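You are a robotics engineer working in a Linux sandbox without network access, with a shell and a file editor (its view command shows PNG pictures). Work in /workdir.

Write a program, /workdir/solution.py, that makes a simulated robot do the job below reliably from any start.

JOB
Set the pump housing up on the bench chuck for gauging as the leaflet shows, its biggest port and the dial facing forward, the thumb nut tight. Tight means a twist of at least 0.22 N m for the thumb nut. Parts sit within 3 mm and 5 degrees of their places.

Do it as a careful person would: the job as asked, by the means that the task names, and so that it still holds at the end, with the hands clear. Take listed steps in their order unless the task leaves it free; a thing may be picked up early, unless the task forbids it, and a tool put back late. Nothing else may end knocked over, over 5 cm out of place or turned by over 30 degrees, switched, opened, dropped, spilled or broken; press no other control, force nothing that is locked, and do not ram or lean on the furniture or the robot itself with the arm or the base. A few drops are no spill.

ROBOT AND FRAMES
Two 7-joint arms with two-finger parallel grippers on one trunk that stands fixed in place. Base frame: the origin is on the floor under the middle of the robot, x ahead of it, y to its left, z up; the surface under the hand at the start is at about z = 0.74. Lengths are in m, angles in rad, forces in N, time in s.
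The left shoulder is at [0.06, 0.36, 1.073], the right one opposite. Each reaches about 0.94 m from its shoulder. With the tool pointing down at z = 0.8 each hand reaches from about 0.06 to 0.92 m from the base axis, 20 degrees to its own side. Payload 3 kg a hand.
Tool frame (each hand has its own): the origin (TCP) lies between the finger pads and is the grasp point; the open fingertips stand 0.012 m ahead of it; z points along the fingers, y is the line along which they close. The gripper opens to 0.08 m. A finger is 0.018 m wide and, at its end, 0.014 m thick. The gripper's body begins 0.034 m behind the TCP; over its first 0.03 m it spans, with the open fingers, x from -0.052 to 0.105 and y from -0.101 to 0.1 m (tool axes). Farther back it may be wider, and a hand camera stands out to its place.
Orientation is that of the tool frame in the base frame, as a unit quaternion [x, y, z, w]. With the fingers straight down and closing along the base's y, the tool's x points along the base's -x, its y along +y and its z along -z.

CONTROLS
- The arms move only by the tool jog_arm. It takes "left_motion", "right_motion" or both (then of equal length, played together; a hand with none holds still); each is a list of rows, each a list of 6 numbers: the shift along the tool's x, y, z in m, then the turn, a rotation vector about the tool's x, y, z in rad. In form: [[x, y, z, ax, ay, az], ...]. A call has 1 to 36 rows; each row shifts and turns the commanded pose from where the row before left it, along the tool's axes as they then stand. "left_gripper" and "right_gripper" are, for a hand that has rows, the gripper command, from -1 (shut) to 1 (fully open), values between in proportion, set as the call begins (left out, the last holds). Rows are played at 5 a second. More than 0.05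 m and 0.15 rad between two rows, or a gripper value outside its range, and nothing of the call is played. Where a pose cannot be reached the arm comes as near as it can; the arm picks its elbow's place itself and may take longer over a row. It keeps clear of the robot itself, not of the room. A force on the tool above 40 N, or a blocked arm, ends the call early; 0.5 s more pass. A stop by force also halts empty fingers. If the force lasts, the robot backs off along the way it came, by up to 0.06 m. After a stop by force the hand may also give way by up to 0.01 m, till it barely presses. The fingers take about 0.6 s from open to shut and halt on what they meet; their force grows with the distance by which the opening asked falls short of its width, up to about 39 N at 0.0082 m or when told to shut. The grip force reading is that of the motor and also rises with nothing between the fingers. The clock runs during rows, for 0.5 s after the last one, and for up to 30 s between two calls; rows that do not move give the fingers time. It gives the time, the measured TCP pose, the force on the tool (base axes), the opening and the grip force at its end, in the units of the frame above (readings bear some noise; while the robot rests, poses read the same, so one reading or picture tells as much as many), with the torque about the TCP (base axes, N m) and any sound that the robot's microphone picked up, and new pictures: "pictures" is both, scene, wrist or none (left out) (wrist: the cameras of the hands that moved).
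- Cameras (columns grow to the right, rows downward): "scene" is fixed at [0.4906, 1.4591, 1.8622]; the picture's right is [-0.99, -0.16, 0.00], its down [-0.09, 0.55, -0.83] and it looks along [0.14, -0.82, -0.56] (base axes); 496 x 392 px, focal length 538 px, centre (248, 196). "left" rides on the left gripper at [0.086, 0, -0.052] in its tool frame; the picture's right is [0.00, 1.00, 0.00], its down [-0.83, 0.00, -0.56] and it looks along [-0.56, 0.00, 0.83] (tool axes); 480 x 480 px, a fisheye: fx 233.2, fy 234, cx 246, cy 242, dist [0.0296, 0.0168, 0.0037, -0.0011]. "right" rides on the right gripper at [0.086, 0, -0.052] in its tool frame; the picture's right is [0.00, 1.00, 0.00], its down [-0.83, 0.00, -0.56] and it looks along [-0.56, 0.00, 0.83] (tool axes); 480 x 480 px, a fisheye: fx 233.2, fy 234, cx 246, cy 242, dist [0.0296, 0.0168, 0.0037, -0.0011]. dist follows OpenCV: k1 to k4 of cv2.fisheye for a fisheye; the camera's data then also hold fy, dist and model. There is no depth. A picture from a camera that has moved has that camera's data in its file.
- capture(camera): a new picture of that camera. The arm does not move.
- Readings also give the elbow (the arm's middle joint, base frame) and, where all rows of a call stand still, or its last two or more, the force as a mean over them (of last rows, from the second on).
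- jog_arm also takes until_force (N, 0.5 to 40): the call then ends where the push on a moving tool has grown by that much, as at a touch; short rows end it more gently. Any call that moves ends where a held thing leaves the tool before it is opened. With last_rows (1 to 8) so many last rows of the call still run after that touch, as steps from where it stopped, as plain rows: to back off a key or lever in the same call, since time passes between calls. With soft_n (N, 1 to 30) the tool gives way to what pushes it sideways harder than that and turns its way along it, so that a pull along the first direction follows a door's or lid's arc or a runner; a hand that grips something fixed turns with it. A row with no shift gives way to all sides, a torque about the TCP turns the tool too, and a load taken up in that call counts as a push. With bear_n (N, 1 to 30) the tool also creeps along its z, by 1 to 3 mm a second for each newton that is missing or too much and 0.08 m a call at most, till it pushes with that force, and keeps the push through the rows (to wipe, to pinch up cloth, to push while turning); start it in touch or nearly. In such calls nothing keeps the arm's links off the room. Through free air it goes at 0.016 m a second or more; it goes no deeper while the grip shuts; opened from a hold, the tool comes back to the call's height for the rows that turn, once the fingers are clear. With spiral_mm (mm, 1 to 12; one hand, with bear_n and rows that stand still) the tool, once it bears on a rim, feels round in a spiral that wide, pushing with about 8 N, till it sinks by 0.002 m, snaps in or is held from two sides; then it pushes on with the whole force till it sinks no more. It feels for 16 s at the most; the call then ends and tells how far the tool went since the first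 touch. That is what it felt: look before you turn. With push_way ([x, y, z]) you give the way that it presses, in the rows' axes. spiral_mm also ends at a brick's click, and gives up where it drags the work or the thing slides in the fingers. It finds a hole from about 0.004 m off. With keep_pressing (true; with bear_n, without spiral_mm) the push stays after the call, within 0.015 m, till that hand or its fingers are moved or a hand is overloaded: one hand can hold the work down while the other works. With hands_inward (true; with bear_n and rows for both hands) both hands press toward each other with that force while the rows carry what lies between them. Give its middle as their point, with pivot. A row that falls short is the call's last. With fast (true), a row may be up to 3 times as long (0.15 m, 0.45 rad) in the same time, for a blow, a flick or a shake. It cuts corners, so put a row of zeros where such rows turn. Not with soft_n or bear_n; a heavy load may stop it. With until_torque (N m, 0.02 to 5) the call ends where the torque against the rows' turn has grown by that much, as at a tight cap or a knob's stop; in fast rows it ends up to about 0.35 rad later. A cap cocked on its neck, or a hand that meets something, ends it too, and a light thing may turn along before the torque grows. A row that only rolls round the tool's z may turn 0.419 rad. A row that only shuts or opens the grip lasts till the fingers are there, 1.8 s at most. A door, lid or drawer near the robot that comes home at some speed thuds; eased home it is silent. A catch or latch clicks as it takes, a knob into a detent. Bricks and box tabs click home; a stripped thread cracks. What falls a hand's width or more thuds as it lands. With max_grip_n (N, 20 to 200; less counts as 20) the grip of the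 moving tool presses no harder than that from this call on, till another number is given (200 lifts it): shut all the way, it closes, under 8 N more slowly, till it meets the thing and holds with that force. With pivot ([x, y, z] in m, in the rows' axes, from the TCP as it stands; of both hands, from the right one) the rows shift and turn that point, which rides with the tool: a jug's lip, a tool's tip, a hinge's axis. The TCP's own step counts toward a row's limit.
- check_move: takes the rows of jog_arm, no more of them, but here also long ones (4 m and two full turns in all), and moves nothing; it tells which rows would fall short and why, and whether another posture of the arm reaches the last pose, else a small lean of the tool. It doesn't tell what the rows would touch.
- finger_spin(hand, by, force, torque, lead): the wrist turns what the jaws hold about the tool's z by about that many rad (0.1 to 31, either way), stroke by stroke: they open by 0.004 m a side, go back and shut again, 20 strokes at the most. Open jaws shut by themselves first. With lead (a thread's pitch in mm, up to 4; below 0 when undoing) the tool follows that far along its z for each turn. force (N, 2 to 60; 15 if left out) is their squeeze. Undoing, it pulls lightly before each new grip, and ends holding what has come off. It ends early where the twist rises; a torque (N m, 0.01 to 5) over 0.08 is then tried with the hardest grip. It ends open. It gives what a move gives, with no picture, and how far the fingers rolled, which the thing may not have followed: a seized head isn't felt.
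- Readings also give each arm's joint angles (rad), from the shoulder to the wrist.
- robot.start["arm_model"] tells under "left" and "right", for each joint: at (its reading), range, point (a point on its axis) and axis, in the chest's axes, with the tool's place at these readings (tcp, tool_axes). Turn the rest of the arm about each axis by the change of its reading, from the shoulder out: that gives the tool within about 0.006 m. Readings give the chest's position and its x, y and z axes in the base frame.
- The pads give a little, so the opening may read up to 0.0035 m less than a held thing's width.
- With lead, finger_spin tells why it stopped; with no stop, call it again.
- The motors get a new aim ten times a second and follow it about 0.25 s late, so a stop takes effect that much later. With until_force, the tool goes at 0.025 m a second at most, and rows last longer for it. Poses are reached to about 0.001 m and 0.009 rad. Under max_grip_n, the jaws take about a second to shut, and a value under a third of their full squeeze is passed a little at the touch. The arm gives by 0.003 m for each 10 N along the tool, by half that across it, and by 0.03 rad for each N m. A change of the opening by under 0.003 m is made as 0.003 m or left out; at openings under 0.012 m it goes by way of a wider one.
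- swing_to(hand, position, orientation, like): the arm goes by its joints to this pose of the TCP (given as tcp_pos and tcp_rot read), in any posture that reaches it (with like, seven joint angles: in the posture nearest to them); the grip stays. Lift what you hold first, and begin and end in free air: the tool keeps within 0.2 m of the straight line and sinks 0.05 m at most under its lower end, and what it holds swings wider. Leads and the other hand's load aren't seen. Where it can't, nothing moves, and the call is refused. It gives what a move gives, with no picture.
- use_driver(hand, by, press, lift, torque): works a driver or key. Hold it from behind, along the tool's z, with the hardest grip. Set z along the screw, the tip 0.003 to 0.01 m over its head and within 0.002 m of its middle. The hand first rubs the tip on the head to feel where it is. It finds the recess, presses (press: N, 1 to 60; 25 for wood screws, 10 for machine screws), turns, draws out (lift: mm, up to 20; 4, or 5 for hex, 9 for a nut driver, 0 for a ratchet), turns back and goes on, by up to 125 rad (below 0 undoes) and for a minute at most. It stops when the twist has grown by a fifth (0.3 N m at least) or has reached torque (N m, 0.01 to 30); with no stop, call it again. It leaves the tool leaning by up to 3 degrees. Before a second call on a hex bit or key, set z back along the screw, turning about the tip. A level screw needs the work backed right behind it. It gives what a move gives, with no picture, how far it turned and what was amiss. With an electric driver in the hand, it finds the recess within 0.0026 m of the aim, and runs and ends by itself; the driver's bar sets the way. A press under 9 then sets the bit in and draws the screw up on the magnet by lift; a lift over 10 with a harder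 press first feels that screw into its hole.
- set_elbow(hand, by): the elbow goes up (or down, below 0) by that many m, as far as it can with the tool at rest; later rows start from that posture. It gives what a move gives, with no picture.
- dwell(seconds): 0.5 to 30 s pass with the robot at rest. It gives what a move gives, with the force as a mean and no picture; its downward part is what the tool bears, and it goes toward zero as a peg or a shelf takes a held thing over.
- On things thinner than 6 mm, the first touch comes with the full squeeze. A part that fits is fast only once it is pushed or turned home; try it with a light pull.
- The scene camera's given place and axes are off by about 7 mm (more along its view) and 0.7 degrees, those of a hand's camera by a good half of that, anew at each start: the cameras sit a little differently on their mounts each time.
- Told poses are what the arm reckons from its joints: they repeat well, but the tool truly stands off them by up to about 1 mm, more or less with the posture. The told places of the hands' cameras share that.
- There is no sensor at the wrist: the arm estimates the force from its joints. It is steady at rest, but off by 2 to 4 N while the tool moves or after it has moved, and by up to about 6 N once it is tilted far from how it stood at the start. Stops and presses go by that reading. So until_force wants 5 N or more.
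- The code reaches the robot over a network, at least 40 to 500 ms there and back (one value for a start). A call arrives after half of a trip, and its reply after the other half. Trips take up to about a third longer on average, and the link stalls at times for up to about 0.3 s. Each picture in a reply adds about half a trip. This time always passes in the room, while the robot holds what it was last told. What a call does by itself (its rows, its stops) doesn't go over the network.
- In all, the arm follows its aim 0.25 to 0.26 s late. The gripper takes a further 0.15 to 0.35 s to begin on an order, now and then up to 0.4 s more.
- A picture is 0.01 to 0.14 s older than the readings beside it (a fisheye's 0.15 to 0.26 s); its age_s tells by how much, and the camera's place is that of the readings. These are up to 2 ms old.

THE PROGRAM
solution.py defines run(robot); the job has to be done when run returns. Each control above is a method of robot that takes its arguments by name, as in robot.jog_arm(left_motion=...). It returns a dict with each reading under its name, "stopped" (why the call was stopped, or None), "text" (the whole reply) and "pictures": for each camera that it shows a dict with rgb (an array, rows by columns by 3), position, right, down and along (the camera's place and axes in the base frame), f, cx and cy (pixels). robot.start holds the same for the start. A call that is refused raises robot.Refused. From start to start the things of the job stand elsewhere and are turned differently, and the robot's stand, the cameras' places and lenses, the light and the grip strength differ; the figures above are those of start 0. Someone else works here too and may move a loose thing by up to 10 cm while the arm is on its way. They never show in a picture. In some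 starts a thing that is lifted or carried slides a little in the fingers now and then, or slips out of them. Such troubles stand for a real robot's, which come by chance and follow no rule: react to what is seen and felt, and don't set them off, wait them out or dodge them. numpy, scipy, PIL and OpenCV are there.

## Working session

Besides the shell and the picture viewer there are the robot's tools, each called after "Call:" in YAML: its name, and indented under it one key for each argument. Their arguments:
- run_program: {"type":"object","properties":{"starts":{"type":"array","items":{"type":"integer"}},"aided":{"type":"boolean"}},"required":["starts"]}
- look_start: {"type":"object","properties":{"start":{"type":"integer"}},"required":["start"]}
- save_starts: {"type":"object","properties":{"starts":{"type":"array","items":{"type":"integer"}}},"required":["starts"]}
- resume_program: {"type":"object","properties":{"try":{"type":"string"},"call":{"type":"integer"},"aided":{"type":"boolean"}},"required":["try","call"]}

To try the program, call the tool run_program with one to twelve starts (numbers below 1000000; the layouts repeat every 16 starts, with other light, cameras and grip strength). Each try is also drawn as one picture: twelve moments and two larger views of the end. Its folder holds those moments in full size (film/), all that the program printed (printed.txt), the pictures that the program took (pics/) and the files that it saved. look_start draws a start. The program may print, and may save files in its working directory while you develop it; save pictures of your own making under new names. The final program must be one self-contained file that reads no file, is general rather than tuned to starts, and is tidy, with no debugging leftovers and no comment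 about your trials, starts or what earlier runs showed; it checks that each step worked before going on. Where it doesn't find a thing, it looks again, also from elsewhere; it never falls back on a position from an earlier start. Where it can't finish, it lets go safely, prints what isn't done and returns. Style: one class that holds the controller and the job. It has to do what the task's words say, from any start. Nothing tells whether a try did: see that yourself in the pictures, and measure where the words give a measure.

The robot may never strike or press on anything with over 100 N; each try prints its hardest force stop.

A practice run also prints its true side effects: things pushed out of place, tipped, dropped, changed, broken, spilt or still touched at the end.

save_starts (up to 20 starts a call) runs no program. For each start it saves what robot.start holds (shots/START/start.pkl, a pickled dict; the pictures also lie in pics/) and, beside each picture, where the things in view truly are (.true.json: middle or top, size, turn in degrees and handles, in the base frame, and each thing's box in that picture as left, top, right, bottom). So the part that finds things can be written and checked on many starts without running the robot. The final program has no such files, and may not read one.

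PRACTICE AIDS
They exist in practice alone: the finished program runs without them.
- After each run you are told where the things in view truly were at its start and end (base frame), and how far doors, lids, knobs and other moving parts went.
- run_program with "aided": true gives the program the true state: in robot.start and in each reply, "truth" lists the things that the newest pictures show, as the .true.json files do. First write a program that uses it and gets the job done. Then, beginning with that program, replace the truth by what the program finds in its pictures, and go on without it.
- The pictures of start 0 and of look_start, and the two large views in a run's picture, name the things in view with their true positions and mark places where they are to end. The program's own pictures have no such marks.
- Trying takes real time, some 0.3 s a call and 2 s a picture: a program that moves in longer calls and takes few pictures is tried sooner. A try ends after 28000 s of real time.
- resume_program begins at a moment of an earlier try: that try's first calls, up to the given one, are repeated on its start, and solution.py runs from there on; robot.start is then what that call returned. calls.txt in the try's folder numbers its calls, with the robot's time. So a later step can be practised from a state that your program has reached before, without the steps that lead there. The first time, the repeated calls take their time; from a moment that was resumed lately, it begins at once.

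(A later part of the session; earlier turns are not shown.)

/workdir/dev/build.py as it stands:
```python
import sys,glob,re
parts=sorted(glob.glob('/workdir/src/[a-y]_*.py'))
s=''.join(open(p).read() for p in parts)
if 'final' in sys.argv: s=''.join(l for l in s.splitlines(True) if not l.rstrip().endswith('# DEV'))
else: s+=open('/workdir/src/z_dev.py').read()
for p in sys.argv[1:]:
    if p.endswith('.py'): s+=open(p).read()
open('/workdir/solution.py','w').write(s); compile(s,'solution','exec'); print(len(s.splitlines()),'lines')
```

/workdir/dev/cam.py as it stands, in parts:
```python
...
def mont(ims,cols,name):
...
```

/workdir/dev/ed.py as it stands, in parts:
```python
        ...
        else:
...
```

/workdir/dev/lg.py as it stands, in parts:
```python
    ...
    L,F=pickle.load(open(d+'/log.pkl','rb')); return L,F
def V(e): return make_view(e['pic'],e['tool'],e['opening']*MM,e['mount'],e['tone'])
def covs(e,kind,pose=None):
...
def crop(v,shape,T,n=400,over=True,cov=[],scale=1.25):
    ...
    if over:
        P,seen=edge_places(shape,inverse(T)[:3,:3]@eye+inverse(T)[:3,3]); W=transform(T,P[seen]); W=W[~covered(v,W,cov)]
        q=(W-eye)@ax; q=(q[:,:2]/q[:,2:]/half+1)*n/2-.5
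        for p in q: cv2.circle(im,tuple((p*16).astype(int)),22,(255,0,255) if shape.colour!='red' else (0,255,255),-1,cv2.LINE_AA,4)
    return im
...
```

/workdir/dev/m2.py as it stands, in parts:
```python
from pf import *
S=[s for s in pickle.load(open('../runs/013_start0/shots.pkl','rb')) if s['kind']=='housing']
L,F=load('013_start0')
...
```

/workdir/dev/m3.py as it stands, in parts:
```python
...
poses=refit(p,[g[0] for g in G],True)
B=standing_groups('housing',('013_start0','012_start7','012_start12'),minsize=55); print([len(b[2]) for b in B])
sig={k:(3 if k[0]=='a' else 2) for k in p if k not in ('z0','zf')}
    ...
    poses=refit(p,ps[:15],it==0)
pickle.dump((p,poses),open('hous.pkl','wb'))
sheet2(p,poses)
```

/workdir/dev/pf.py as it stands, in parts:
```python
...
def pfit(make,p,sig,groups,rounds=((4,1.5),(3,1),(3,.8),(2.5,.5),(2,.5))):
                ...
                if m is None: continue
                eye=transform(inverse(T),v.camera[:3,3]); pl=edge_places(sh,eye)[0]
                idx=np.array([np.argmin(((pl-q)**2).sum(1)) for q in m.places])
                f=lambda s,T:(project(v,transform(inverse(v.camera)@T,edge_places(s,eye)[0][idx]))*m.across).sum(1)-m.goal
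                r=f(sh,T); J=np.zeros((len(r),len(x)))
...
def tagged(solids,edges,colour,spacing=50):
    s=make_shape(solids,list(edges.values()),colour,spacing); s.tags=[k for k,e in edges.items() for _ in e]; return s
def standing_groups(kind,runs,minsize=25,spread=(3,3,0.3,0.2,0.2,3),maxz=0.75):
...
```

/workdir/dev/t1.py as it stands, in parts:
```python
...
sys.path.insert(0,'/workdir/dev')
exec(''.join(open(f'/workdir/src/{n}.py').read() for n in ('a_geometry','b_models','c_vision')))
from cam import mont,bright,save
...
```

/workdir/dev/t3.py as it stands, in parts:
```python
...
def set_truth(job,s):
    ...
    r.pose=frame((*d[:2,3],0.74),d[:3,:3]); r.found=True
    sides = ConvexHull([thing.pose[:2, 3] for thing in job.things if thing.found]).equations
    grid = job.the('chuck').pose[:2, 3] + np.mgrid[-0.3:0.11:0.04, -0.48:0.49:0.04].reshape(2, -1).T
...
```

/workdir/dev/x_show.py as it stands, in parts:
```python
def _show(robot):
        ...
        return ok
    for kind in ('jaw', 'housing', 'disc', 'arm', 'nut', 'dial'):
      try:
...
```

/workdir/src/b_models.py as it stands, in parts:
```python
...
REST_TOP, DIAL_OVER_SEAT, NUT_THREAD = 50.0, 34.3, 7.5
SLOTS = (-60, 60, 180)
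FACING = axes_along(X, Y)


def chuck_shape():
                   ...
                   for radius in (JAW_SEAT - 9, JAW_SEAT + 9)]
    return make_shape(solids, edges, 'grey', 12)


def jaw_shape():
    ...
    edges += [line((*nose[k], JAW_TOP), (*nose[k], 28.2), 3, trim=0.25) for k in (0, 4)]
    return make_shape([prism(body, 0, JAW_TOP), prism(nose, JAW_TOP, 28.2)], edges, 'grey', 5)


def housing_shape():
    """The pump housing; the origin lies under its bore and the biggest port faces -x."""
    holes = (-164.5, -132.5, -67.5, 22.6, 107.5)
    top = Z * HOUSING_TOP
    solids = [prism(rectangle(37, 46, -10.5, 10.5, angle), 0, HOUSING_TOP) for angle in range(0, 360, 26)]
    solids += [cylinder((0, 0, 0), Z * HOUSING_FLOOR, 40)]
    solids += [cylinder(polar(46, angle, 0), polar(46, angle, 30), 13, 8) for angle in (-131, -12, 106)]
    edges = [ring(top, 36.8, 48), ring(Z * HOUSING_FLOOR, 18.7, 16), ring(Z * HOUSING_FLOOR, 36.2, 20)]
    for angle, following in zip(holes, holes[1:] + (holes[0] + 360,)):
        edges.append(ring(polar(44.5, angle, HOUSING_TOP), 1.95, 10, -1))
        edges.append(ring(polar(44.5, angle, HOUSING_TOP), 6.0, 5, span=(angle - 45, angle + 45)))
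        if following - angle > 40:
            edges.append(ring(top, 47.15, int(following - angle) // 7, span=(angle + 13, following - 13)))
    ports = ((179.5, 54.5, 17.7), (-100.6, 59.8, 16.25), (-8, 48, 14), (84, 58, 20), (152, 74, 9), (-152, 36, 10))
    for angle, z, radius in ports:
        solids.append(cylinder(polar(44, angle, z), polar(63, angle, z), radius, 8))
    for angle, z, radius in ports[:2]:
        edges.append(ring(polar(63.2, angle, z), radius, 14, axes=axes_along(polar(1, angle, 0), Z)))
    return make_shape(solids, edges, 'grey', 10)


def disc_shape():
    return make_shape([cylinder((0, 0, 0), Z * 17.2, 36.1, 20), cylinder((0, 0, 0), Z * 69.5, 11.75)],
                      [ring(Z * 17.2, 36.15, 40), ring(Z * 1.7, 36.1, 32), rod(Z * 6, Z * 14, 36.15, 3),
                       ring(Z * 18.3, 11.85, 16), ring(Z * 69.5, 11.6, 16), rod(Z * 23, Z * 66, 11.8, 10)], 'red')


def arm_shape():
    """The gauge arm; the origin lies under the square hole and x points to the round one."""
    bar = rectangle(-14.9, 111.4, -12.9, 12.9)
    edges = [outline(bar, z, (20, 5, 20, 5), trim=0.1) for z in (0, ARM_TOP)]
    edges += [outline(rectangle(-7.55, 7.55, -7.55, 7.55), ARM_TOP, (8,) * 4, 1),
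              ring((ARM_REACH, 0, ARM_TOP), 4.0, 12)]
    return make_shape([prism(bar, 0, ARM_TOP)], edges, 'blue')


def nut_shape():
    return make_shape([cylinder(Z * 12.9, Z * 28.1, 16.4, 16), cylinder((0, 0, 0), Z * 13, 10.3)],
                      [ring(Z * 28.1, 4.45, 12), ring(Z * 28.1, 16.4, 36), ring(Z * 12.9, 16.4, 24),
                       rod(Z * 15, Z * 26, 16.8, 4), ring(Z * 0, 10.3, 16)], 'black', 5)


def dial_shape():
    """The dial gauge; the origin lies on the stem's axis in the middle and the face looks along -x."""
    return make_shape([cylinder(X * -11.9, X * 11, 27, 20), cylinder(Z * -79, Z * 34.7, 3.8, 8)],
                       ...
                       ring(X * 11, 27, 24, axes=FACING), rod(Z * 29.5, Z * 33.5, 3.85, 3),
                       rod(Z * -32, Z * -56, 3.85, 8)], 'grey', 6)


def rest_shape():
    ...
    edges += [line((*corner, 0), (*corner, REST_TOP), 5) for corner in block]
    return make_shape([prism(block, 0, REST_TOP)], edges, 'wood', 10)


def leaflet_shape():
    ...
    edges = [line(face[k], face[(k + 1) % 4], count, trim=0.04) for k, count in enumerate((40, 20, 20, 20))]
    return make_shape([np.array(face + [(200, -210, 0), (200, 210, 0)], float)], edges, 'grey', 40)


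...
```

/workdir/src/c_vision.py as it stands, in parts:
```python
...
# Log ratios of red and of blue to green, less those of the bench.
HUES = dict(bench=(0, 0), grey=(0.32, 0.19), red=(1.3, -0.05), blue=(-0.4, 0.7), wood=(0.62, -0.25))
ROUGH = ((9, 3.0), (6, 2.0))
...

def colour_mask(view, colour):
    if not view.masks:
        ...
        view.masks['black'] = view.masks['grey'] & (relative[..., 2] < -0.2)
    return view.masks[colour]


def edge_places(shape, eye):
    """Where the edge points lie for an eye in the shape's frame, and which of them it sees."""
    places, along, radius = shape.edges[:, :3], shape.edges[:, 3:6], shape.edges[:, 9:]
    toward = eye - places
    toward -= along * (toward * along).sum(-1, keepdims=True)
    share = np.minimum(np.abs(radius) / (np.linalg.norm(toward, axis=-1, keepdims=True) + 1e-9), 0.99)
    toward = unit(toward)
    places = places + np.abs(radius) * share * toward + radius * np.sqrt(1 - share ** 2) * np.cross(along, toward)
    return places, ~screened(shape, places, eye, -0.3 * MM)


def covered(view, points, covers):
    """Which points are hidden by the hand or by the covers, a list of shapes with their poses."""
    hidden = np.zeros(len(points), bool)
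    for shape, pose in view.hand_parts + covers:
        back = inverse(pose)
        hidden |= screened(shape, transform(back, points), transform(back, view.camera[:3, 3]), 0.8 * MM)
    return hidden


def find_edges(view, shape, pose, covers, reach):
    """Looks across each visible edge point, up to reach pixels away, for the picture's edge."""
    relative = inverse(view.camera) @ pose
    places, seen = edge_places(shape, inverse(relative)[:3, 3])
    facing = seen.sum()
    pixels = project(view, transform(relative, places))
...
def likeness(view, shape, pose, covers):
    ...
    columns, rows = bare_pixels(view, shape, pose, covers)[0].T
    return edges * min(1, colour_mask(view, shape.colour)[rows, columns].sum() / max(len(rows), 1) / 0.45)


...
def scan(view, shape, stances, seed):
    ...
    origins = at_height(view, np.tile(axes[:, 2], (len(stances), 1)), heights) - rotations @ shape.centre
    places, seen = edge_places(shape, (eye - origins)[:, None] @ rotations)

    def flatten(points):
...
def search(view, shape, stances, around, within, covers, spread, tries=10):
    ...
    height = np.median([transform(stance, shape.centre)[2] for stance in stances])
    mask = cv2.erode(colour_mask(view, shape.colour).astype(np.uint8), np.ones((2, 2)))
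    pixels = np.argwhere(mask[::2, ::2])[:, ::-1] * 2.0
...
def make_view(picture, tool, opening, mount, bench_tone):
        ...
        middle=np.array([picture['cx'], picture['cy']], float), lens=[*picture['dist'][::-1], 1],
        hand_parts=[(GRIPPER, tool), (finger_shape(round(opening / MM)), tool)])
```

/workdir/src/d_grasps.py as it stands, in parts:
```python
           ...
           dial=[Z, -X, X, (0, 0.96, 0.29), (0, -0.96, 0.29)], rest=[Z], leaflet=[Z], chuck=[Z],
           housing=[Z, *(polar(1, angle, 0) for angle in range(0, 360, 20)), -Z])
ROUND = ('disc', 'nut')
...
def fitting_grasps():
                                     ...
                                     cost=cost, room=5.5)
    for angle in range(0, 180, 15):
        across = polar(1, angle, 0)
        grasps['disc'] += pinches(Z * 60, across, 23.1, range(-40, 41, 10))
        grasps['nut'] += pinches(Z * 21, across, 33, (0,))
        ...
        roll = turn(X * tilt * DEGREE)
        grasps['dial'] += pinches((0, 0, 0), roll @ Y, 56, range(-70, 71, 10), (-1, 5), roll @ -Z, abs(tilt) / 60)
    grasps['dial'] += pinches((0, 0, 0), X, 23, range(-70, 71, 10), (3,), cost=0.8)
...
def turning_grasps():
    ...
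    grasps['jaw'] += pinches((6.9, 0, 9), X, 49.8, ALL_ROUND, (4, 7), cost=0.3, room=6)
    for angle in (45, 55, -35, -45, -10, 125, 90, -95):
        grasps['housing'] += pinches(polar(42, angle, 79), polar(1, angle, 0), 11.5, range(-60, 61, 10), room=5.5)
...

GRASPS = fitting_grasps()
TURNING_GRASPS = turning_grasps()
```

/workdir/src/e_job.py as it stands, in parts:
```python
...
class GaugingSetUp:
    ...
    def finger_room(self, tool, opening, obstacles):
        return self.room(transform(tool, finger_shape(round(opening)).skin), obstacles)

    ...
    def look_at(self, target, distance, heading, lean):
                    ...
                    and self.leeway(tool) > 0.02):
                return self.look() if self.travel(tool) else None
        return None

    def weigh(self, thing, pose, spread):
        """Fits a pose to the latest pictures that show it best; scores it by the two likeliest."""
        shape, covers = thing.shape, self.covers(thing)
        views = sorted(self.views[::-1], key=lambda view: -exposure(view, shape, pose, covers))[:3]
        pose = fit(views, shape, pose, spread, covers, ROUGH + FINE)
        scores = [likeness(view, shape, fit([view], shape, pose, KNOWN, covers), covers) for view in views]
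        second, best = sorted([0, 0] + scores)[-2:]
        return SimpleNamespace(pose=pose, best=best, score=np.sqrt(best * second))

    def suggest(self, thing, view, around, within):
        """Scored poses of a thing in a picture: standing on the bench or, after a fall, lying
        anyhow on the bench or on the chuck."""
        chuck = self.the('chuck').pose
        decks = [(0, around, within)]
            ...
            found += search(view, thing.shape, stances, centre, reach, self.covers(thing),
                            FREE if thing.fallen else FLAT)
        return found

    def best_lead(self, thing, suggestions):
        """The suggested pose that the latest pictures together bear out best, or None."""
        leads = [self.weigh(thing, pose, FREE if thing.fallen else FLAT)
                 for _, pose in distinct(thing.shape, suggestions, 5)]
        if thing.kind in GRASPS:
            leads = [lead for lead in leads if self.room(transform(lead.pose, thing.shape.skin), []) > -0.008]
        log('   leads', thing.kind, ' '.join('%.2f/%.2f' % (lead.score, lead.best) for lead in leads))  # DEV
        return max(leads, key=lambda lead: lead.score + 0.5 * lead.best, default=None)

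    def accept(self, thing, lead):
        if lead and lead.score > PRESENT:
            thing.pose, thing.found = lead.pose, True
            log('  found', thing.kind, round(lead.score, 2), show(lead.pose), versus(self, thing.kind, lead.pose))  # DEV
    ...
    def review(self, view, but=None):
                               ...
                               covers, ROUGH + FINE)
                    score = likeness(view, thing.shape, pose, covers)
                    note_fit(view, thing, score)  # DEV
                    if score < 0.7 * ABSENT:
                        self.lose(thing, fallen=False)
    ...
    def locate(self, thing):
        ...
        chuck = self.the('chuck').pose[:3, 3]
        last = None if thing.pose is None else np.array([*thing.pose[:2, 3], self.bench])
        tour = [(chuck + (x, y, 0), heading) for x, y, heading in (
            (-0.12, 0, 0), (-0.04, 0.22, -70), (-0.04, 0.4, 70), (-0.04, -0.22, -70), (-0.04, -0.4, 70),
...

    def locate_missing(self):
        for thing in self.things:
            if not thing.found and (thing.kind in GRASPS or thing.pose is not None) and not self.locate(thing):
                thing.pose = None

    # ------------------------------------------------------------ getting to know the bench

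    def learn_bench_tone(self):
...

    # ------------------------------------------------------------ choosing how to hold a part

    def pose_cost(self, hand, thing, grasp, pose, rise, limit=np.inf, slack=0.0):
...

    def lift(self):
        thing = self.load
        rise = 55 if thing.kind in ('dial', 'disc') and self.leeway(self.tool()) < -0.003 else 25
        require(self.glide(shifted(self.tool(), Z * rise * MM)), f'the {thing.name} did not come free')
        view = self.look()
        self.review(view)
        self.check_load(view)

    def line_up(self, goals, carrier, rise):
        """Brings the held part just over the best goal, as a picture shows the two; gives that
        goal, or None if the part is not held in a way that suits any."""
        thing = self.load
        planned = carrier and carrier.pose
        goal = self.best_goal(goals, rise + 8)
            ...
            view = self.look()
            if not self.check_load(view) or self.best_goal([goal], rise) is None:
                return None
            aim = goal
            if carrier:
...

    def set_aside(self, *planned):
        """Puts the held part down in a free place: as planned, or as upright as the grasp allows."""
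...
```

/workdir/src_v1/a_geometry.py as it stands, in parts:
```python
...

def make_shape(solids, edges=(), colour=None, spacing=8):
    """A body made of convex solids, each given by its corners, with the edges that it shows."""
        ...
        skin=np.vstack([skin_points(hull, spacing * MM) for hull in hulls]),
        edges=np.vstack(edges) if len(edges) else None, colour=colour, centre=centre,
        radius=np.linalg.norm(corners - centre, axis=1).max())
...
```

View /workdir/pics/a.png

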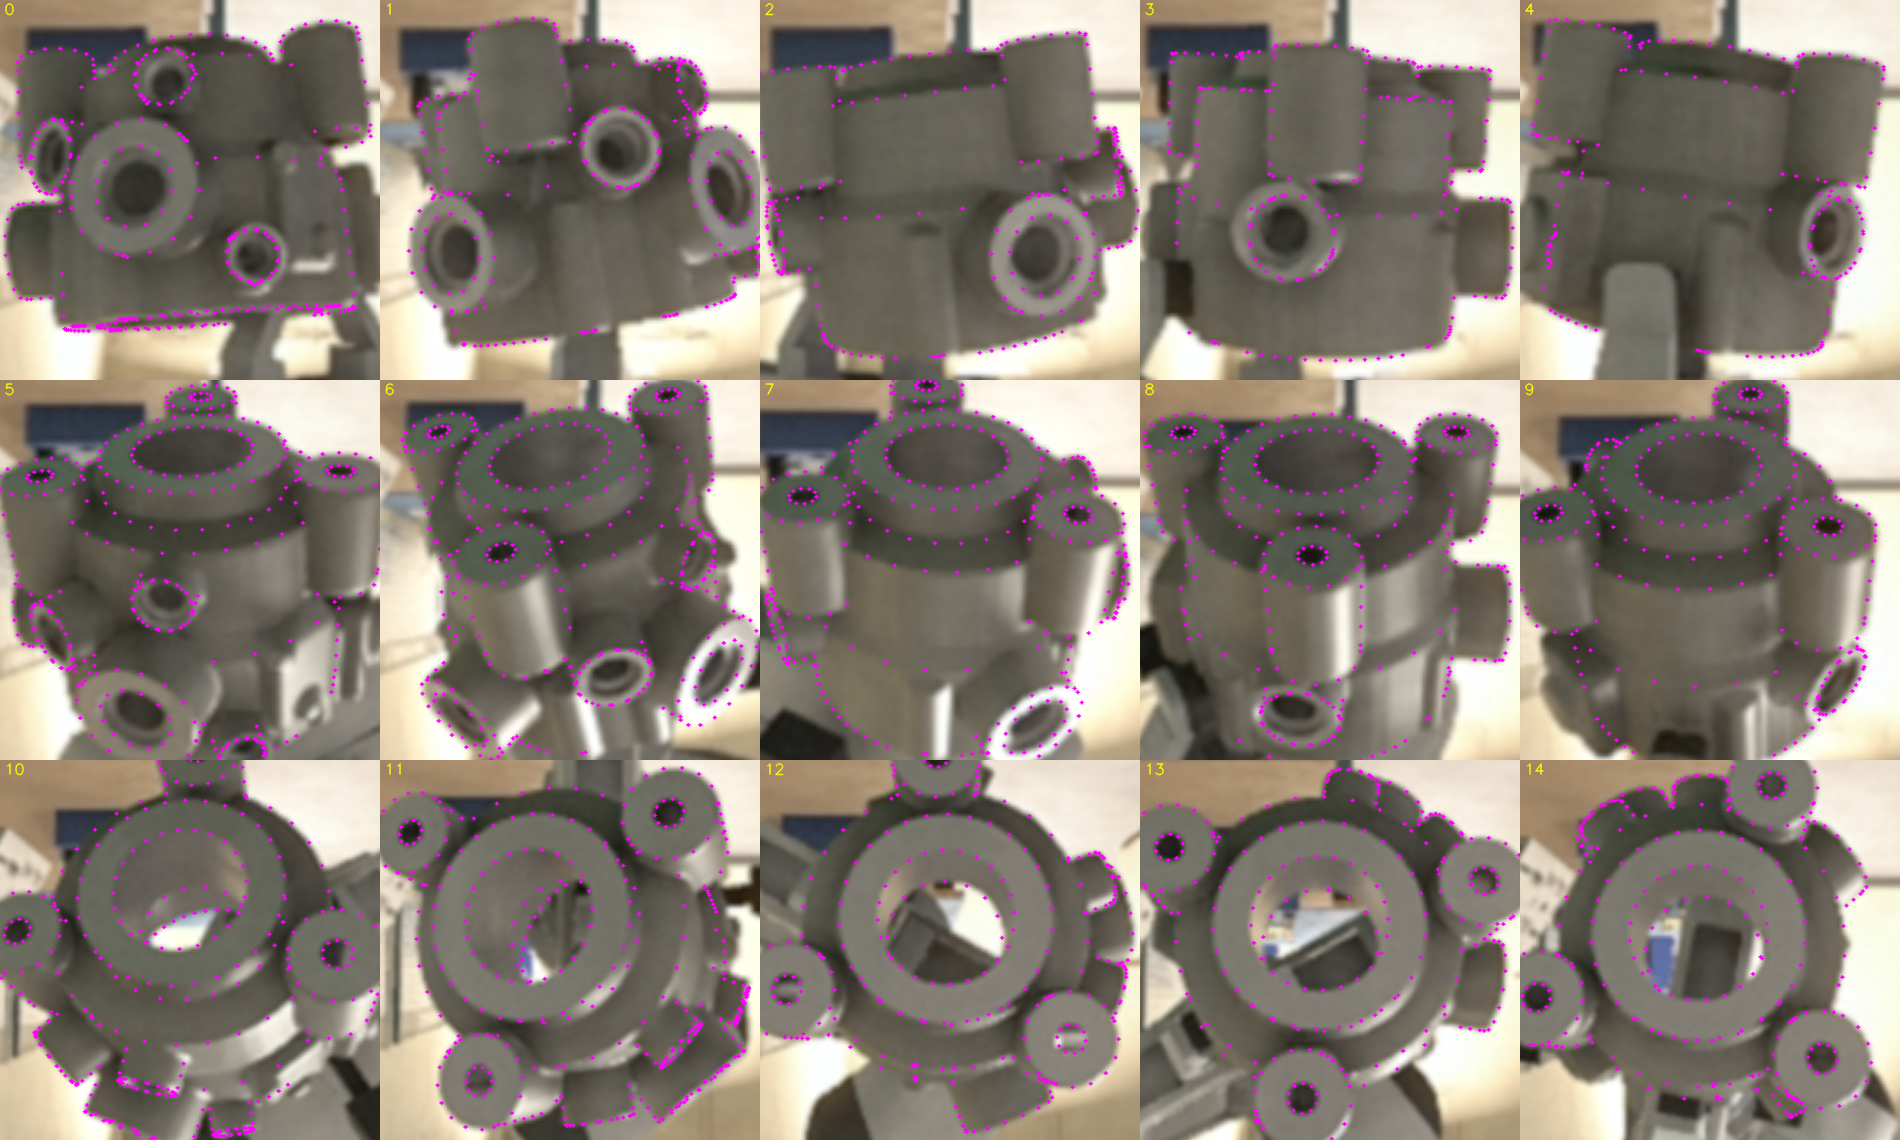

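```bash
cd /workdir/dev; cat > m4.py <<'E'
from m2 import *
p,poses=pickle.load(open('hous.pkl','rb')); sh=make(p)
def ortho(v,T,z,n=480,half=0.075,flip=1):
    t=((np.arange(n)+.5)/n*2-1)*half
    P=np.stack([t[None,:]+0*t[:,None],-t[:,None]+0*t[None,:],z*MM+0*t[:,None]*t[None,:]],-1)
    im=np.ascontiguousarray(bright(np.clip(sample(v.image,project(v,transform(inverse(v.camera)@T,P))),0,255)))
    for r in (50,60): cv2.circle(im,(n//2,n//2),int(r*MM/half*n/2),(255,255,0),1)
    for a in range(0,360,30):
        q=polar(68,a,0)*MM/half*n/2; cv2.putText(im,str(a),(int(n/2+q[0])-12,int(n/2-q[1])+4),0,0.4,(255,0,0),1)
    return im
B=standing_groups('housing',('013_start0','012_start7','012_start12'),minsize=55); ims=[]
for T,_,vs in B:
    for v,cov in vs:
        T1=fit([v],sh,T,FLAT,cov); e=transform(inverse(T1),v.camera[:3,3])
        ims.append((np.hypot(e[0],e[1]-0.06)/e[2],label(ortho(v,T1,76),(e*1e3).round())))
ims.sort(key=lambda x:x[0])
def side(i,ang,n=480,half=0.06,d=52):
    v=G[i][2][0][0]; t=((np.arange(n)+.5)/n*2-1)*half
    P=polar(d,ang,44)*MM+t[None,:,None]*polar(1,ang+90,0)-t[:,None,None]*Z
    im=np.ascontiguousarray(bright(np.clip(sample(v.image,project(v,transform(inverse(v.camera)@poses[i],P))),0,255)))
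    for z in range(0,90,10): cv2.putText(im,'-%d'%z,(0,int(n/2-(z-44)*MM/half*n/2)+4),0,0.4,(255,0,0),1)
    return im
mont([i for _,i in ims[:5]]+[side(0,125),side(5,125),side(4,90)],4,'a')
E
python3 m4.py
```

```text
(no output)
```

View /workdir/pics/a.png

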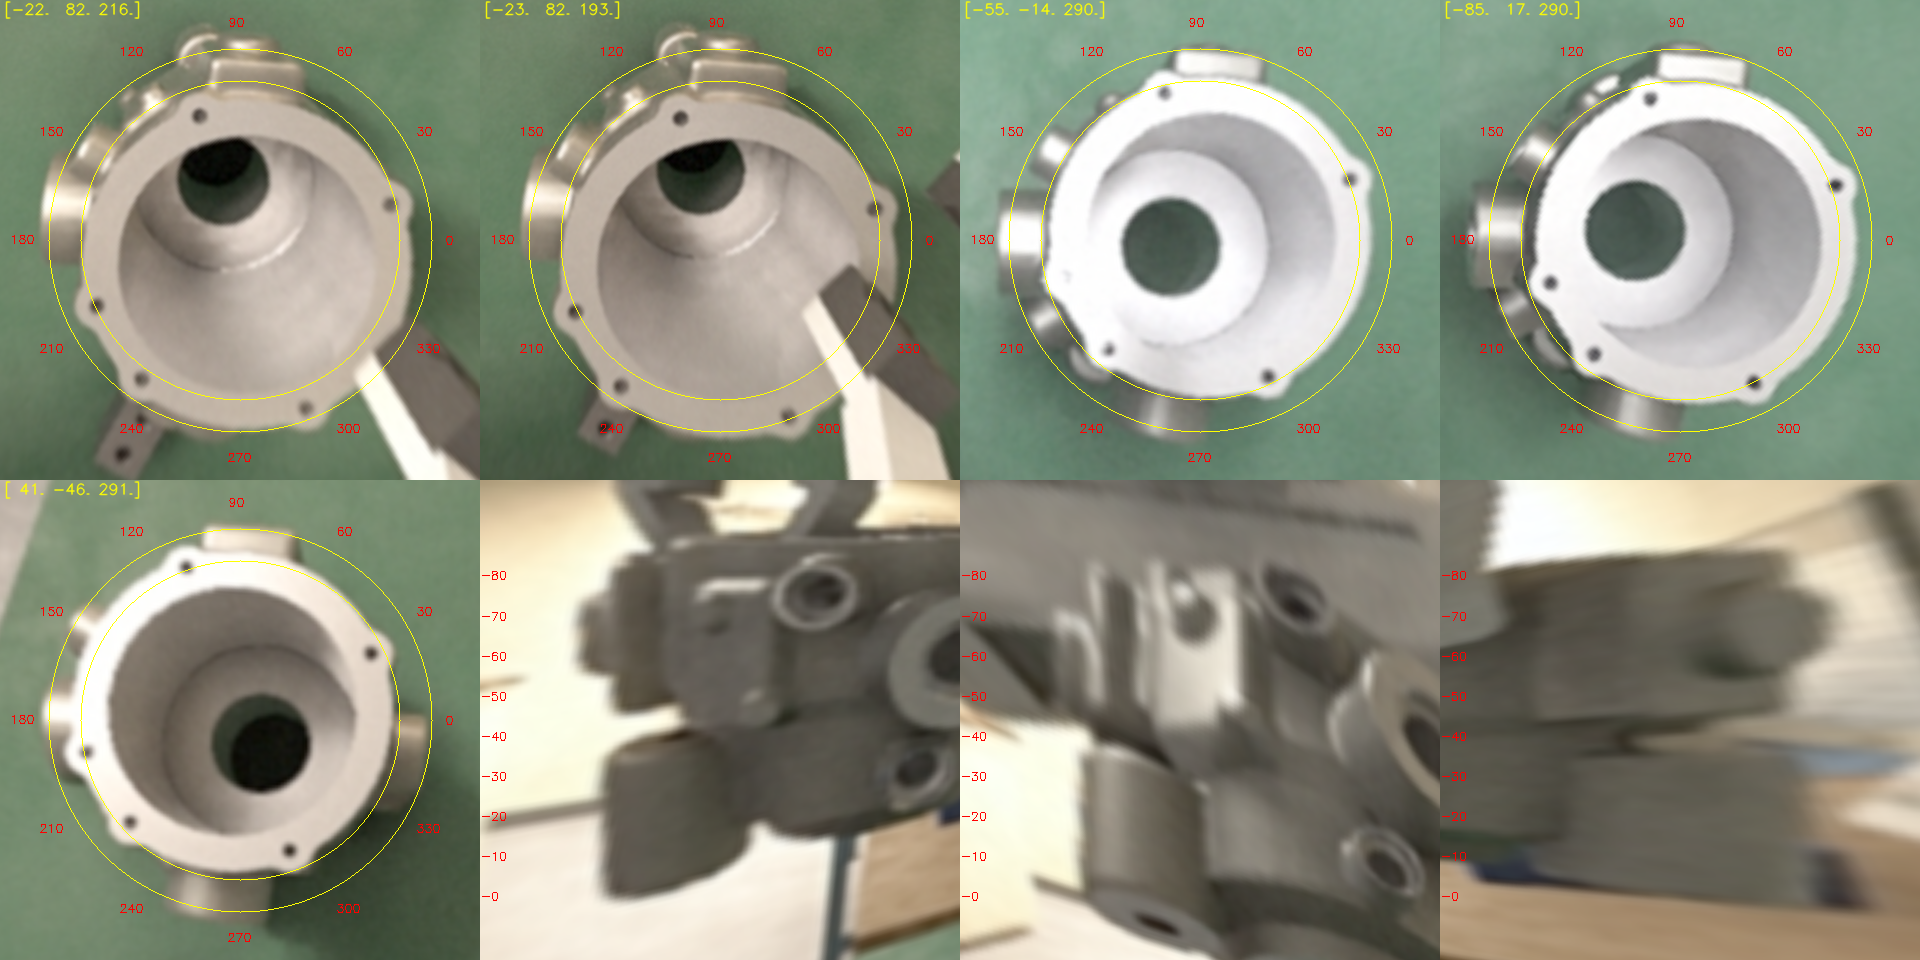

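```bash
cd /workdir/dev; python3 - <<'E'
from ed import edit
edit('b_models',("def housing_shape():","def disc_shape"),'''def housing_shape():
    """The pump housing; the origin lies under its bore and the biggest port faces -x."""
    holes = (-164.5, -132.5, -67.5, 22.6, 107.5)
    top = Z * HOUSING_TOP
    solids = [np.vstack([prism(rectangle(36.9, 45.3, -12, 12, angle), 46, HOUSING_TOP),
                         prism(rectangle(36.9, 40.2, -10.7, 10.7, angle), 12, 13)]) for angle in range(0, 360, 30)]
    solids += [cylinder((0, 0, 0), Z * 12, 29.1), cylinder(Z * 12, Z * HOUSING_FLOOR, 41),
               prism(rectangle(44, 59, -14, 14, 85), 45, 78), prism(rectangle(44, 53, -11, 11, 127), 42, 76)]
    edges = [ring(top, 36.8, 48), ring(Z * HOUSING_FLOOR, 18.8, 16), ring(Z * HOUSING_FLOOR, 36.2, 20),
             ring(Z * 0, 29.1, 24), ring(Z * 0, 18.8, 20), ring(Z * 12, 41.9, 24), rod(Z * 52, Z * 84, 47.5, 3)]
    for angle, following in zip(holes, holes[1:] + (holes[0] + 360,)):
        edges.append(ring(polar(44.5, angle, HOUSING_TOP), 1.95, 10, -1))
        edges.append(ring(polar(44.5, angle, HOUSING_TOP), 6.0, 5, span=(angle - 45, angle + 45)))
        if following - angle > 40:
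            edges.append(ring(top, 47.15, int(following - angle) // 7, span=(angle + 13, following - 13)))
    for angle in (-124.2, -14.4, 97.4):
        foot = polar(47.25, angle, 0)
        solids.append(cylinder(foot, foot + Z * 35, 12.65, 8))
        edges += [ring(foot, 12.65, 12), ring(foot, 3.85, 8, -1), rod(foot + Z * 4, foot + Z * 31, 12.65, 3)]
    for angle, z, out, radius in ((179.6, 55.2, 63.1, 18.2), (-100.4, 59.8, 63.3, 16.5), (-9.8, 50.8, 59.4, 11.5),
                                  (-150.2, 39.8, 59.4, 10.9), (172.1, 22, 52.5, 8.4), (151, 75.2, 57.4, 7.1)):
        mouth, outward = polar(out, angle, z), polar(1, angle, 0)
        solids.append(cylinder(polar(42, angle, z), mouth, radius, 8))
        edges.append(ring(mouth, radius, int(radius), axes=axes_along(outward, Z)))
        if radius > 15:
            edges += [ring(mouth, 10.9, 8, axes=axes_along(outward, Z)),
                      rod(mouth - 9 * outward, mouth - 2 * outward, radius, 2)]
    return make_shape(solids, edges, ['grey'], 10)


''',
("def nut_shape():","def dial_shape"),'''def nut_shape():
    return make_shape([cylinder(Z * 12.9, Z * 28.1, 16.4, 16), cylinder((0, 0, 0), Z * 13, 10.3)],
                      [ring(Z * 28.1, 4.45, 12), ring(Z * 28.1, 16.4, 36), ring(Z * 12.9, 16.4, 24),
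                       rod(Z * 15, Z * 26, 16.8, 4), ring(Z * 0, 10.3, 20), ring(Z * 0, 4.4, 10),
                       ring(Z * 12.8, 10.4, 14), rod(Z * 2, Z * 11, 10.3, 3)], ['black', 'yellow'], 5)


''',
"edges, 'grey', 12)","edges, ['grey'], 12)","edges, 'grey', 5)","edges, ['grey'], 5)","10)], 'red')","10)], ['red'])",
"edges, 'blue')","edges, ['blue'])","8)], 'grey', 6)","8)], ['grey'], 6)","edges, 'wood', 10)","edges, ['yellow'], 10)","edges, 'grey', 40)","edges, ['grey'], 40)",
"""              ring((ARM_REACH, 0, ARM_TOP), 4.0, 12)]
""","""              ring((ARM_REACH, 0, ARM_TOP), 4.0, 12)]
    edges += [line((*corner, 0), (*corner, ARM_TOP), 2, trim=0.3) for corner in bar]
""")
edit('a_geometry',"def make_shape(solids, edges=(), colour=None, spacing=8):","def make_shape(solids, edges=(), colours=(), spacing=8):",
"colour=colour, centre=centre,","colours=colours, centre=centre, sights={},")
edit('c_vision',"wood=(0.62, -0.25)","yellow=(0.62, -0.25)",
"def colour_mask(view, colour):","def colour_mask(view, colours):",
"    return view.masks[colour]\n","    return np.any([view.masks[colour] for colour in colours], 0)\n",
("def edge_places(shape, eye):","def covered("),'''def edge_places(shape, eye):
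    """Where the edge points lie for an eye in the shape's frame."""
    places, along, radius = shape.edges[:, :3], shape.edges[:, 3:6], shape.edges[:, 9:]
    toward = eye - places
    toward -= along * (toward * along).sum(-1, keepdims=True)
    share = np.minimum(np.abs(radius) / (np.linalg.norm(toward, axis=-1, keepdims=True) + 1e-9), 0.99)
    toward = unit(toward)
    return places + np.abs(radius) * share * toward + radius * np.sqrt(1 - share ** 2) * np.cross(along, toward)


def edges_in_sight(shape, eye):
    return ~screened(shape, edge_places(shape, eye), eye, -0.3 * MM)


def edges_roughly_in_sight(shape, eye):
    direction = tuple(np.round(unit(eye - shape.centre) * 8))
    if direction not in shape.sights:
        shape.sights[direction] = edges_in_sight(shape, shape.centre + unit(direction) * (0.2 + shape.radius))
    return shape.sights[direction]


''',
"    places, seen = edge_places(shape, inverse(relative)[:3, 3])\n","    eye = inverse(relative)[:3, 3]\n    places, seen = edge_places(shape, eye), edges_in_sight(shape, eye)\n",
"    places, seen = edge_places(shape, (eye - origins)[:, None] @ rotations)\n",
"    eyes = (eye - origins)[:, None] @ rotations\n    places, seen = edge_places(shape, eyes), np.array([edges_roughly_in_sight(shape, one[0]) for one in eyes])\n",
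"colour_mask(view, shape.colour)[rows","colour_mask(view, shape.colours)[rows",
"colour_mask(view, shape.colour).astype","colour_mask(view, shape.colours).astype")
import re
s=open('lg.py').read().replace("P,seen=edge_places(shape,inverse(T)[:3,:3]@eye+inverse(T)[:3,3]);","e_=transform(inverse(T),eye); P,seen=edge_places(shape,e_),edges_in_sight(shape,e_);").replace("shape.colour!='red'","'red' not in shape.colours"); open('lg.py','w').write(s)
s=open('pf.py').read().replace("edge_places(sh,eye)[0]","edge_places(sh,eye)").replace("edge_places(s,eye)[0][idx]","edge_places(s,eye)[idx]").replace("list(edges.values()),colour,","list(edges.values()),[colour],"); open('pf.py','w').write(s)
E
cat > st.py <<'E'
from t3 import *
def stable(sh,com):
    H=ConvexHull(sh.skin); eq=H.equations; rs=np.random.RandomState(0); out={}
    P=sh.skin[H.vertices]-com
    from scipy.optimize import minimize
    for d in unit(rs.randn(600,3)):
        u=d.copy(); step=0.03
        h=lambda u:-(P@u).min()
        for it in range(400):
            c=unit(u+step*rs.randn(24,3)); hs=-(c@P.T).min(1); k=hs.argmin()
            if hs[k]<h(u): u=c[k]
            else: step*=0.8
            if step<2e-3: break
        key=next((k for k in out if np.dot(k,u)>0.99),tuple(u)); out.setdefault(key,[0,h(u)])[0]+=1
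    for k,(n,hh) in sorted(out.items(),key=lambda e:-e[1][0]): print(np.round(k,2),'az %.0f el %.0f'%(np.degrees(np.arctan2(k[1],k[0])),np.degrees(np.arcsin(k[2]))),n,round(hh*1e3,1))
if __name__=='__main__':
    print(len(SHAPES['housing'].planes),len(SHAPES['housing'].edges))
    stable(SHAPES['housing'],np.array([-2,0,42])*MM); print(); stable(SHAPES['jaw'],np.array([6.5,0,9.3])*MM)
E
python3 st.py
python3 - <<'E'
from lg import *
for run in ('012_start7','012_start12'):
    L,F=load(run)
    for k,kind,T,sc in F:
        if sc<0.3:
            v=V(L[k]); sh=SHAPES[kind]; cov=covs(L[k],kind,T); T0=min([P for kd,P in L[k]['things'] if kd==kind],key=lambda P:gap(P,T)[0]); m=find_edges(v,sh,T0,cov,2)
            print(run,k,kind,round(sc,2),'exp %.2f'%exposure(v,sh,T0,cov),'like0 %.2f'%likeness(v,sh,T0,cov),'share',m and round(m.share,2),'open',L[k]['opening'],'size %.0f'%apparent_size(v,sh,T0))
E
```

```text
238 450
[-0.  0. -1.] az 104 el -90 106 46.0
[-0. -0.  1.] az -107 el 90 90 42.0
[-0.81 -0.58  0.13] az -144 el 8 90 49.7
[ 0.65 -0.76  0.06] az -49 el 3 59 52.9
[-0.64  0.77  0.04] az 130 el 2 58 53.6
[-0.33  0.86  0.39] az 111 el 23 53 53.6
[ 0.76  0.65 -0.04] az 40 el -3 36 58.6
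[0.89 0.14 0.43] az 9 el 26 30 56.4
[-0.09 -1.    0.01] az -95 el 1 28 59.1
[ 0.77 -0.52  0.36] az -34 el 21 13 54.2
[ 1.   -0.01  0.  ] az -0 el 0 10 61.1
[ 0.69  0.56 -0.46] az 39 el -28 6 61.2
[-0.99  0.16 -0.  ] az 171 el -0 6 61.5
[-0.89 -0.   -0.46] az -180 el -27 6 63.1
[-0.74 -0.62  0.25] az -140 el 15 3 50.7
[ 0.72 -0.68  0.17] az -43 el 10 2 53.6
[0.25 0.96 0.14] az 75 el 8 2 62.0
[0.89 0.4  0.22] az 24 el 13 2 59.0

[ 0. -1. -0.] az -90 el -0 177 10.3
[ 0.  1. -0.] az 90 el -0 162 10.3
[-0.  0.  1.] az 90 el 90 127 9.3
[ 0.3   0.   -0.95] az 0 el -72 106 14.1
[ 1. -0. -0.] az -0 el -0 22 24.5
[-0.    0.81  0.59] az 90 el 36 2 13.8
[ 0.21 -0.59 -0.78] az -71 el -51 2 16.6
[-0.   -0.59  0.81] az -90 el 54 1 13.6
[-0.   -0.9   0.43] az -90 el 26 1 13.3
012_start7 21 jaw 0.23 exp 0.00 like0 0.00 share None open 34.6 size 33
012_start7 46 arm 0.2 exp 0.20 like0 0.32 share 0.24 open 37.4 size 50
012_start7 46 nut 0.22 exp 0.00 like0 0.00 share None open 37.4 size 16
012_start7 47 disc 0.04 exp 0.12 like0 0.19 share 0.18 open 79.60000000000001 size 32
012_start12 14 disc 0.13 exp 0.07 like0 0.08 share 0.14 open 34.7 size 38
012_start12 23 housing 0.3 exp 0.57 like0 0.39 share 0.4 open 34.7 size 59
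012_start12 24 jaw 0.0 exp 1.00 like0 0.00 share 1.0 open 34.7 size 51
012_start12 65 nut 0.13 exp 0.77 like0 0.26 share 0.73 open 39.9 size 22
012_start12 69 nut 0.27 exp 0.76 like0 0.39 share 0.69 open 39.9 size 22
```

```bash
cd /workdir/dev; sed -n 70,92p ../runs/012_start12/log.txt | cut -c1-170; sed -i "s/e\['opening'\]\*MM/e['opening']/" lg.py; python3 - <<'E'
from ed import edit
edit('c_vision',"finger_shape(round(opening / MM))","finger_shape(round(opening))")
edit('d_grasps',"           housing=[Z, *(polar(1, angle, 0) for angle in range(0, 360, 20)), -Z])",
"""           housing=[Z, -Z, *(unit(polar(1, angle, rise)) for angle, rise in (
               (-144, 0.13), (-49, 0.06), (130, 0.04), (111, 0.42), (40, -0.04), (9, 0.48), (-95, 0), (-34, 0.39),
               (0, 0), (171, 0), (75, 0.14)))])""",
("    for angle in (45, 55, -35, -45, -10, 125, 90, -95):","    for angle in range(0, 180, 15):\n        across = polar(1, angle, 0)\n        grasps['disc'] += pinches(Z * 58"),
"""    for angle in range(0, 360, 10):
        grasps['housing'] += pinches(polar(42, angle, 80), polar(1, angle, 0), 11.5, range(-50, 51, 10), room=5.5)
    for angle in FEET:
        grasps['housing'] += pinches(polar(50, angle, 10), polar(1, angle + 90, 0), 25.3, range(-70, 71, 10), (0, 3), Z)
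""",
"""GRASPS = fitting_grasps()
TURNING_GRASPS = turning_grasps()
""",'''def workable(grasps):
    """Only the grasps in which the open hand comes on without touching the part."""
    def clear(shape, grasp):
        fingers = transform(grasp.pose, finger_shape(grasp.opening).skin)
        return (distance_to(GRIPPER, transform(inverse(grasp.pose), shape.skin)).min() > 3 * MM
                and all(distance_to(shape, fingers - back * MM * grasp.pose[:3, 2]).min() > MM for back in (0, 12)))

    return {kind: [grasp for grasp in options if clear(SHAPES[kind], grasp)] for kind, options in grasps.items()}


GRASPS = workable(fitting_grasps())
TURNING_GRASPS = workable(turning_grasps())
''',
"range(-70, 71, 10), (-1, 5), roll @ -Z","range(-70, 71, 10), (0, 4), roll @ -Z")
edit('b_models',"SLOTS = (-60, 60, 180)\n","SLOTS = (-60, 60, 180)\nFEET = (-124.2, -14.4, 97.4)\n","for angle in (-124.2, -14.4, 97.4):","for angle in FEET:")
edit('e_job',
"""                            FREE if thing.fallen else FLAT)
        return found
""","""                            FREE if thing.fallen else FLAT)
        return found + self.hunches(thing, view)

    def hunches(self, thing, view):
        \"\"\"Scored poses of a fallen part that has only dropped straight down, or onto its seat.\"\"\"
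        if not thing.fallen or thing.pose is None:
            return []
        guesses = [shifted(thing.pose, Z * -drop * MM) for drop in range(0, 100, 10)]
        if thing.kind == self.next_kind():
            seat = self.misfit(thing, self.seats(thing.kind))[0]
            guesses += [shifted(seat, Z * rise * MM) for rise in range(0, ENTRY[thing.kind] + 1, 8)]
        covers = self.covers(thing)
        poses = [fit([view], thing.shape, guess, FREE, covers, ROUGH + FINE) for guess in guesses]
        return [(likeness(view, thing.shape, pose, covers), pose) for pose in poses]
""",
"""                    score = likeness(view, thing.shape, pose, covers)
                    note_fit(view, thing, score)  # DEV
                    if score < 0.7 * ABSENT:""","""                    score = likeness(view, thing.shape, pose, covers)
                    note_fit(view, thing, score)  # DEV
                    if max(score, likeness(view, thing.shape, thing.pose, covers)) < 0.7 * ABSENT:""",
"        last = None if thing.pose is None else np.array([*thing.pose[:2, 3], self.bench])\n",
"        last = None if thing.pose is None else transform(thing.pose, thing.shape.centre)\n",
("    def locate_missing(self):","    # ------------------------------------------------------------ getting to know"),
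'''    def locate_missing(self):
        for thing in self.things * 2:
            if not thing.found and (thing.kind in GRASPS or thing.pose is not None) and not self.locate(thing):
                thing.pose = None
                require(thing.kind not in GRASPS, f'a {thing.name} was not found')

''',
("        sides = ConvexHull([thing.pose[:2, 3]","\n    # ------------------------------------------------------------ choosing"),
'''        places = np.array([thing.pose[:2, 3] for thing in self.things if thing.found])
        grid = self.the('chuck').pose[:2, 3] + np.mgrid[-0.28:0.11:0.04, -0.48:0.49:0.04].reshape(2, -1).T
        self.spots = grid[((grid > places.min(0) - 0.01) & (grid < places.max(0) + 0.01)).all(1)]
''',
("    def lift(self):","    def line_up("),'''    def lift(self):
        """Raises the part till it hangs free; a heavy one may swing down in the fingers."""
        thing = self.load
        rise = 55 if thing.kind in ('dial', 'disc') and self.leeway(self.tool()) < -0.003 else 25
        for _ in range(4):
            require(self.glide(shifted(self.tool(), Z * rise * MM)), f'the {thing.name} did not come free')
            view = self.look()
            self.review(view)
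            self.check_load(view)
            if self.room(transform(thing.pose, thing.shape.skin), []) > 0.01:
                break

''',
"""            if not self.check_load(view) or self.best_goal([goal], rise) is None:
                return None
""","""            if not self.check_load(view):
                return None
            if self.best_goal([goal], rise) is None:
                return goal if carrier is None and gap(thing.pose, goal)[1] < 0.7 else None
""",
("        self.look()\n        lead = self.weigh(thing, thing.pose, FREE)","    def set_aside"),
'''        self.look()
        expected = thing.pose
        for heading in (None, -40, 50):
            if heading:
                self.look_at(transform(expected, thing.shape.centre), 0.15 + thing.shape.radius, heading, 5)
            lead = self.weigh(thing, expected, FREE)
            log('  released', round(lead.best, 2), round(lead.score, 2), show(lead.pose))  # DEV
            if lead.best > PRESENT:
                thing.pose = lead.pose
                self.judge(thing)
            if thing.seated:
                return
        if lead.score < PRESENT + 0.1:
            self.lose(thing, fallen=True)

''')
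s=open('t3.py').read(); i=s.index("    sides = Conv"); j=s.index("if __name__")
s=s[:i]+"""    places = np.array([thing.pose[:2, 3] for thing in job.things if thing.found])
    grid = job.the('chuck').pose[:2, 3] + np.mgrid[-0.28:0.11:0.04, -0.48:0.49:0.04].reshape(2, -1).T
    job.spots = grid[((grid > places.min(0) - 0.01) & (grid < places.max(0) + 0.01)).all(1)]
"""+s[j:]; open('t3.py','w').write(s)
E
time python3 -c "
from t3 import *
print({k:len(v) for k,v in GRASPS.items()},{k:len(v) for k,v in TURNING_GRASPS.items()})
from collections import Counter
print(Counter((round(np.degrees(np.arctan2(g.pose[1,3],g.pose[0,3]))/5)*5,round(g.pose[2,3]*100)>5) for g in TURNING_GRASPS['housing']))
print(Counter(round(np.degrees(np.arccos(-g.pose[2,2]))) for g in TURNING_GRASPS['housing']))
print(Counter((round(np.degrees(np.arctan2(g.pose[1,3],g.pose[0,3])))) for g in GRASPS['housing']))
"
```

```text
      view 22 call 58
  released 0.77 (779.0 53.3 813.0 yaw -119.4 up[-0.3 -0.7 1.00])
  judge jaw True [-0.02 1.02 0.25 | 0.6 -0.4 0.7] truth [0.775, 0.046, 0.827] yaw 60.0 tilt 0 d [0.5 1.1 0. ]
PLAN jaw left True 0.85 pick (0.581 0.196 0.757 cam 105 z[-0.09 0.33]) place (0.726 0.020 0.830 cam -0 z[0.34 0.00]) t 151.4
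      view 23 call 60
 approach 0.77 (582.0 193.4 739.5 yaw 103.9 up[0.0 0.1 1.00]) truth [0.58, 0.199, 0.754] yaw -76.0 tilt 0 d [ 0.4  1.1 -0.4]
      view 24 call 62
 approach 0.0 (581.4 193.1 739.5 yaw 102.4 up[0.0 0.1 1.00]) truth [0.615, 0.142, 0.754] yaw -68.0 tilt 0 d [-35.   57.9  -0.4]
  LOST jaw fallen False
SETBACK something has been moved t 157.2
      view 25 call 65
   leads jaw 0.77/0.85 0.52/0.59 0.38/0.50 0.00/0.42 0.33/0.42
  found jaw 0.77 (618.0 135.3 740.0 yaw 111.5 up[-0.0 0.1 1.00]) truth [0.615, 0.142, 0.754] yaw -68.0 tilt 0 d [ 0.5 -0.3  0. ]
  judge jaw False [-105.39 114.88 -72.77 | -0.1 -0.2 111.6] truth [0.615, 0.142, 0.754] yaw -68.0 tilt 0 d [ 0.5 -0.3  0. ]
PLAN jaw left True 0.85 pick (0.617 0.138 0.757 cam 111 z[-0.12 0.32]) place (0.726 0.020 0.830 cam -0 z[0.34 0.00]) t 161.7
      view 26 call 68
 approach 0.76 (617.8 135.9 739.7 yaw 111.1 up[-0.1 0.1 1.00]) truth [0.615, 0.142, 0.754] yaw -68.0 tilt 0 d [ 0.3  0.4 -0.2]
      view 27 call 70
 approach 0.78 (618.1 135.7 740.0 yaw 110.9 up[-0.1 0.2 1.00]) truth [0.615, 0.142, 0.754] yaw -68.0 tilt 0 d [0.6 0.2 0.1]
 gripped 20.8 34.9 [0.84 0.08 0.21 | -0.2 0.0 0.0]
      view 28 call 75
  held 0.71 [-0.07 0.95 -0.13 | 0.1 -0.5 0.2] 20.8
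      view 29 call 77
{'jaw': 792, 'housing': 50, 'disc': 216, 'arm': 140, 'nut': 24, 'dial': 270} {'jaw': 338, 'housing': 395, 'disc': 888, 'arm': 393, 'nut': 1728, 'dial': 0}
Counter({(-125, False): 36, (95, False): 36, (-15, False): 30, (0, True): 18, (40, True): 18, (50, True): 18, (-130, True): 18, (-70, True): 18, (-60, True): 18, (-50, True): 18, (-20, True): 18, (-10, True): 18, (10, True): 17, (20, True): 17, (30, True): 17, (-150, True): 17, (-140, True): 17, (-40, True): 17, (-30, True): 17, (-160, True): 8, (-120, True): 2, (-80, True): 2})
Counter({30: 68, 40: 65, 20: 64, 10: 64, 0: 32, 170: 22, 160: 16, 110: 12, 120: 12, 180: 12, 150: 10, 130: 9, 140: 9})
Counter({45: 10, 55: 10, -35: 10, -45: 10, -10: 10})
real	0m2.153s
user	0m1.984s
sys	0m0.292s
```

```bash
cd /workdir/dev; python3 - <<'E'
from ed import edit
edit('e_job',"for thing in self.things * 2:","for thing in self.things:","                require(thing.kind not in GRASPS, f'a {thing.name} was not found')\n","")
s=open('x_show.py').read().replace("for kind in ('jaw', 'housing', 'disc', 'arm', 'nut', 'dial'):","for kind in ('dial', 'jaw'):"); open('x_show2.py','w').write(s)
E
python3 build.py x_show2.py
```

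```text
1696 lines
```

Call:
run_program:
  starts: [7]
  aided: true

```text
start 7: the program ran to its end; ended at 397 s after 197 calls; force stops 0; side effects: none; picture: runs/014_start7/film.png
truly, at the start (base frame, m): top jaw middle [0.631, 0.084, 0.754], turned -111.0 degrees; top jaw middle [0.71, 0.156, 0.754], turned -79.0 degrees; top jaw middle [0.663, 0.238, 0.754], turned -65.0 degrees; pump housing middle [0.742, 0.357, 0.784], turned -89.0 degrees; setting disc middle [0.602, -0.125, 0.775], turned -83.0 degrees; gauge arm middle [0.713, -0.256, 0.747], turned -71.0 degrees; dial gauge middle [0.839, -0.254, 0.802], turned -124.0 degrees; thumb nut middle [0.568, -0.311, 0.754], turned -73.0 degrees
truly, at the end (base frame, m): top jaw middle [0.631, 0.084, 0.754], turned -111.0 degrees; top jaw middle [0.71, 0.156, 0.754], turned -79.0 degrees; top jaw middle [0.663, 0.238, 0.754], turned -65.0 degrees; pump housing middle [0.742, 0.357, 0.784], turned -89.0 degrees; setting disc middle [0.602, -0.125, 0.775], turned -83.0 degrees; gauge arm middle [0.713, -0.256, 0.747], turned -71.0 degrees; dial gauge middle [0.839, -0.254, 0.802], turned -124.0 degrees; thumb nut middle [0.568, -0.311, 0.754], turned -73.0 degrees
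real s 456 cpu 39 views 25
```

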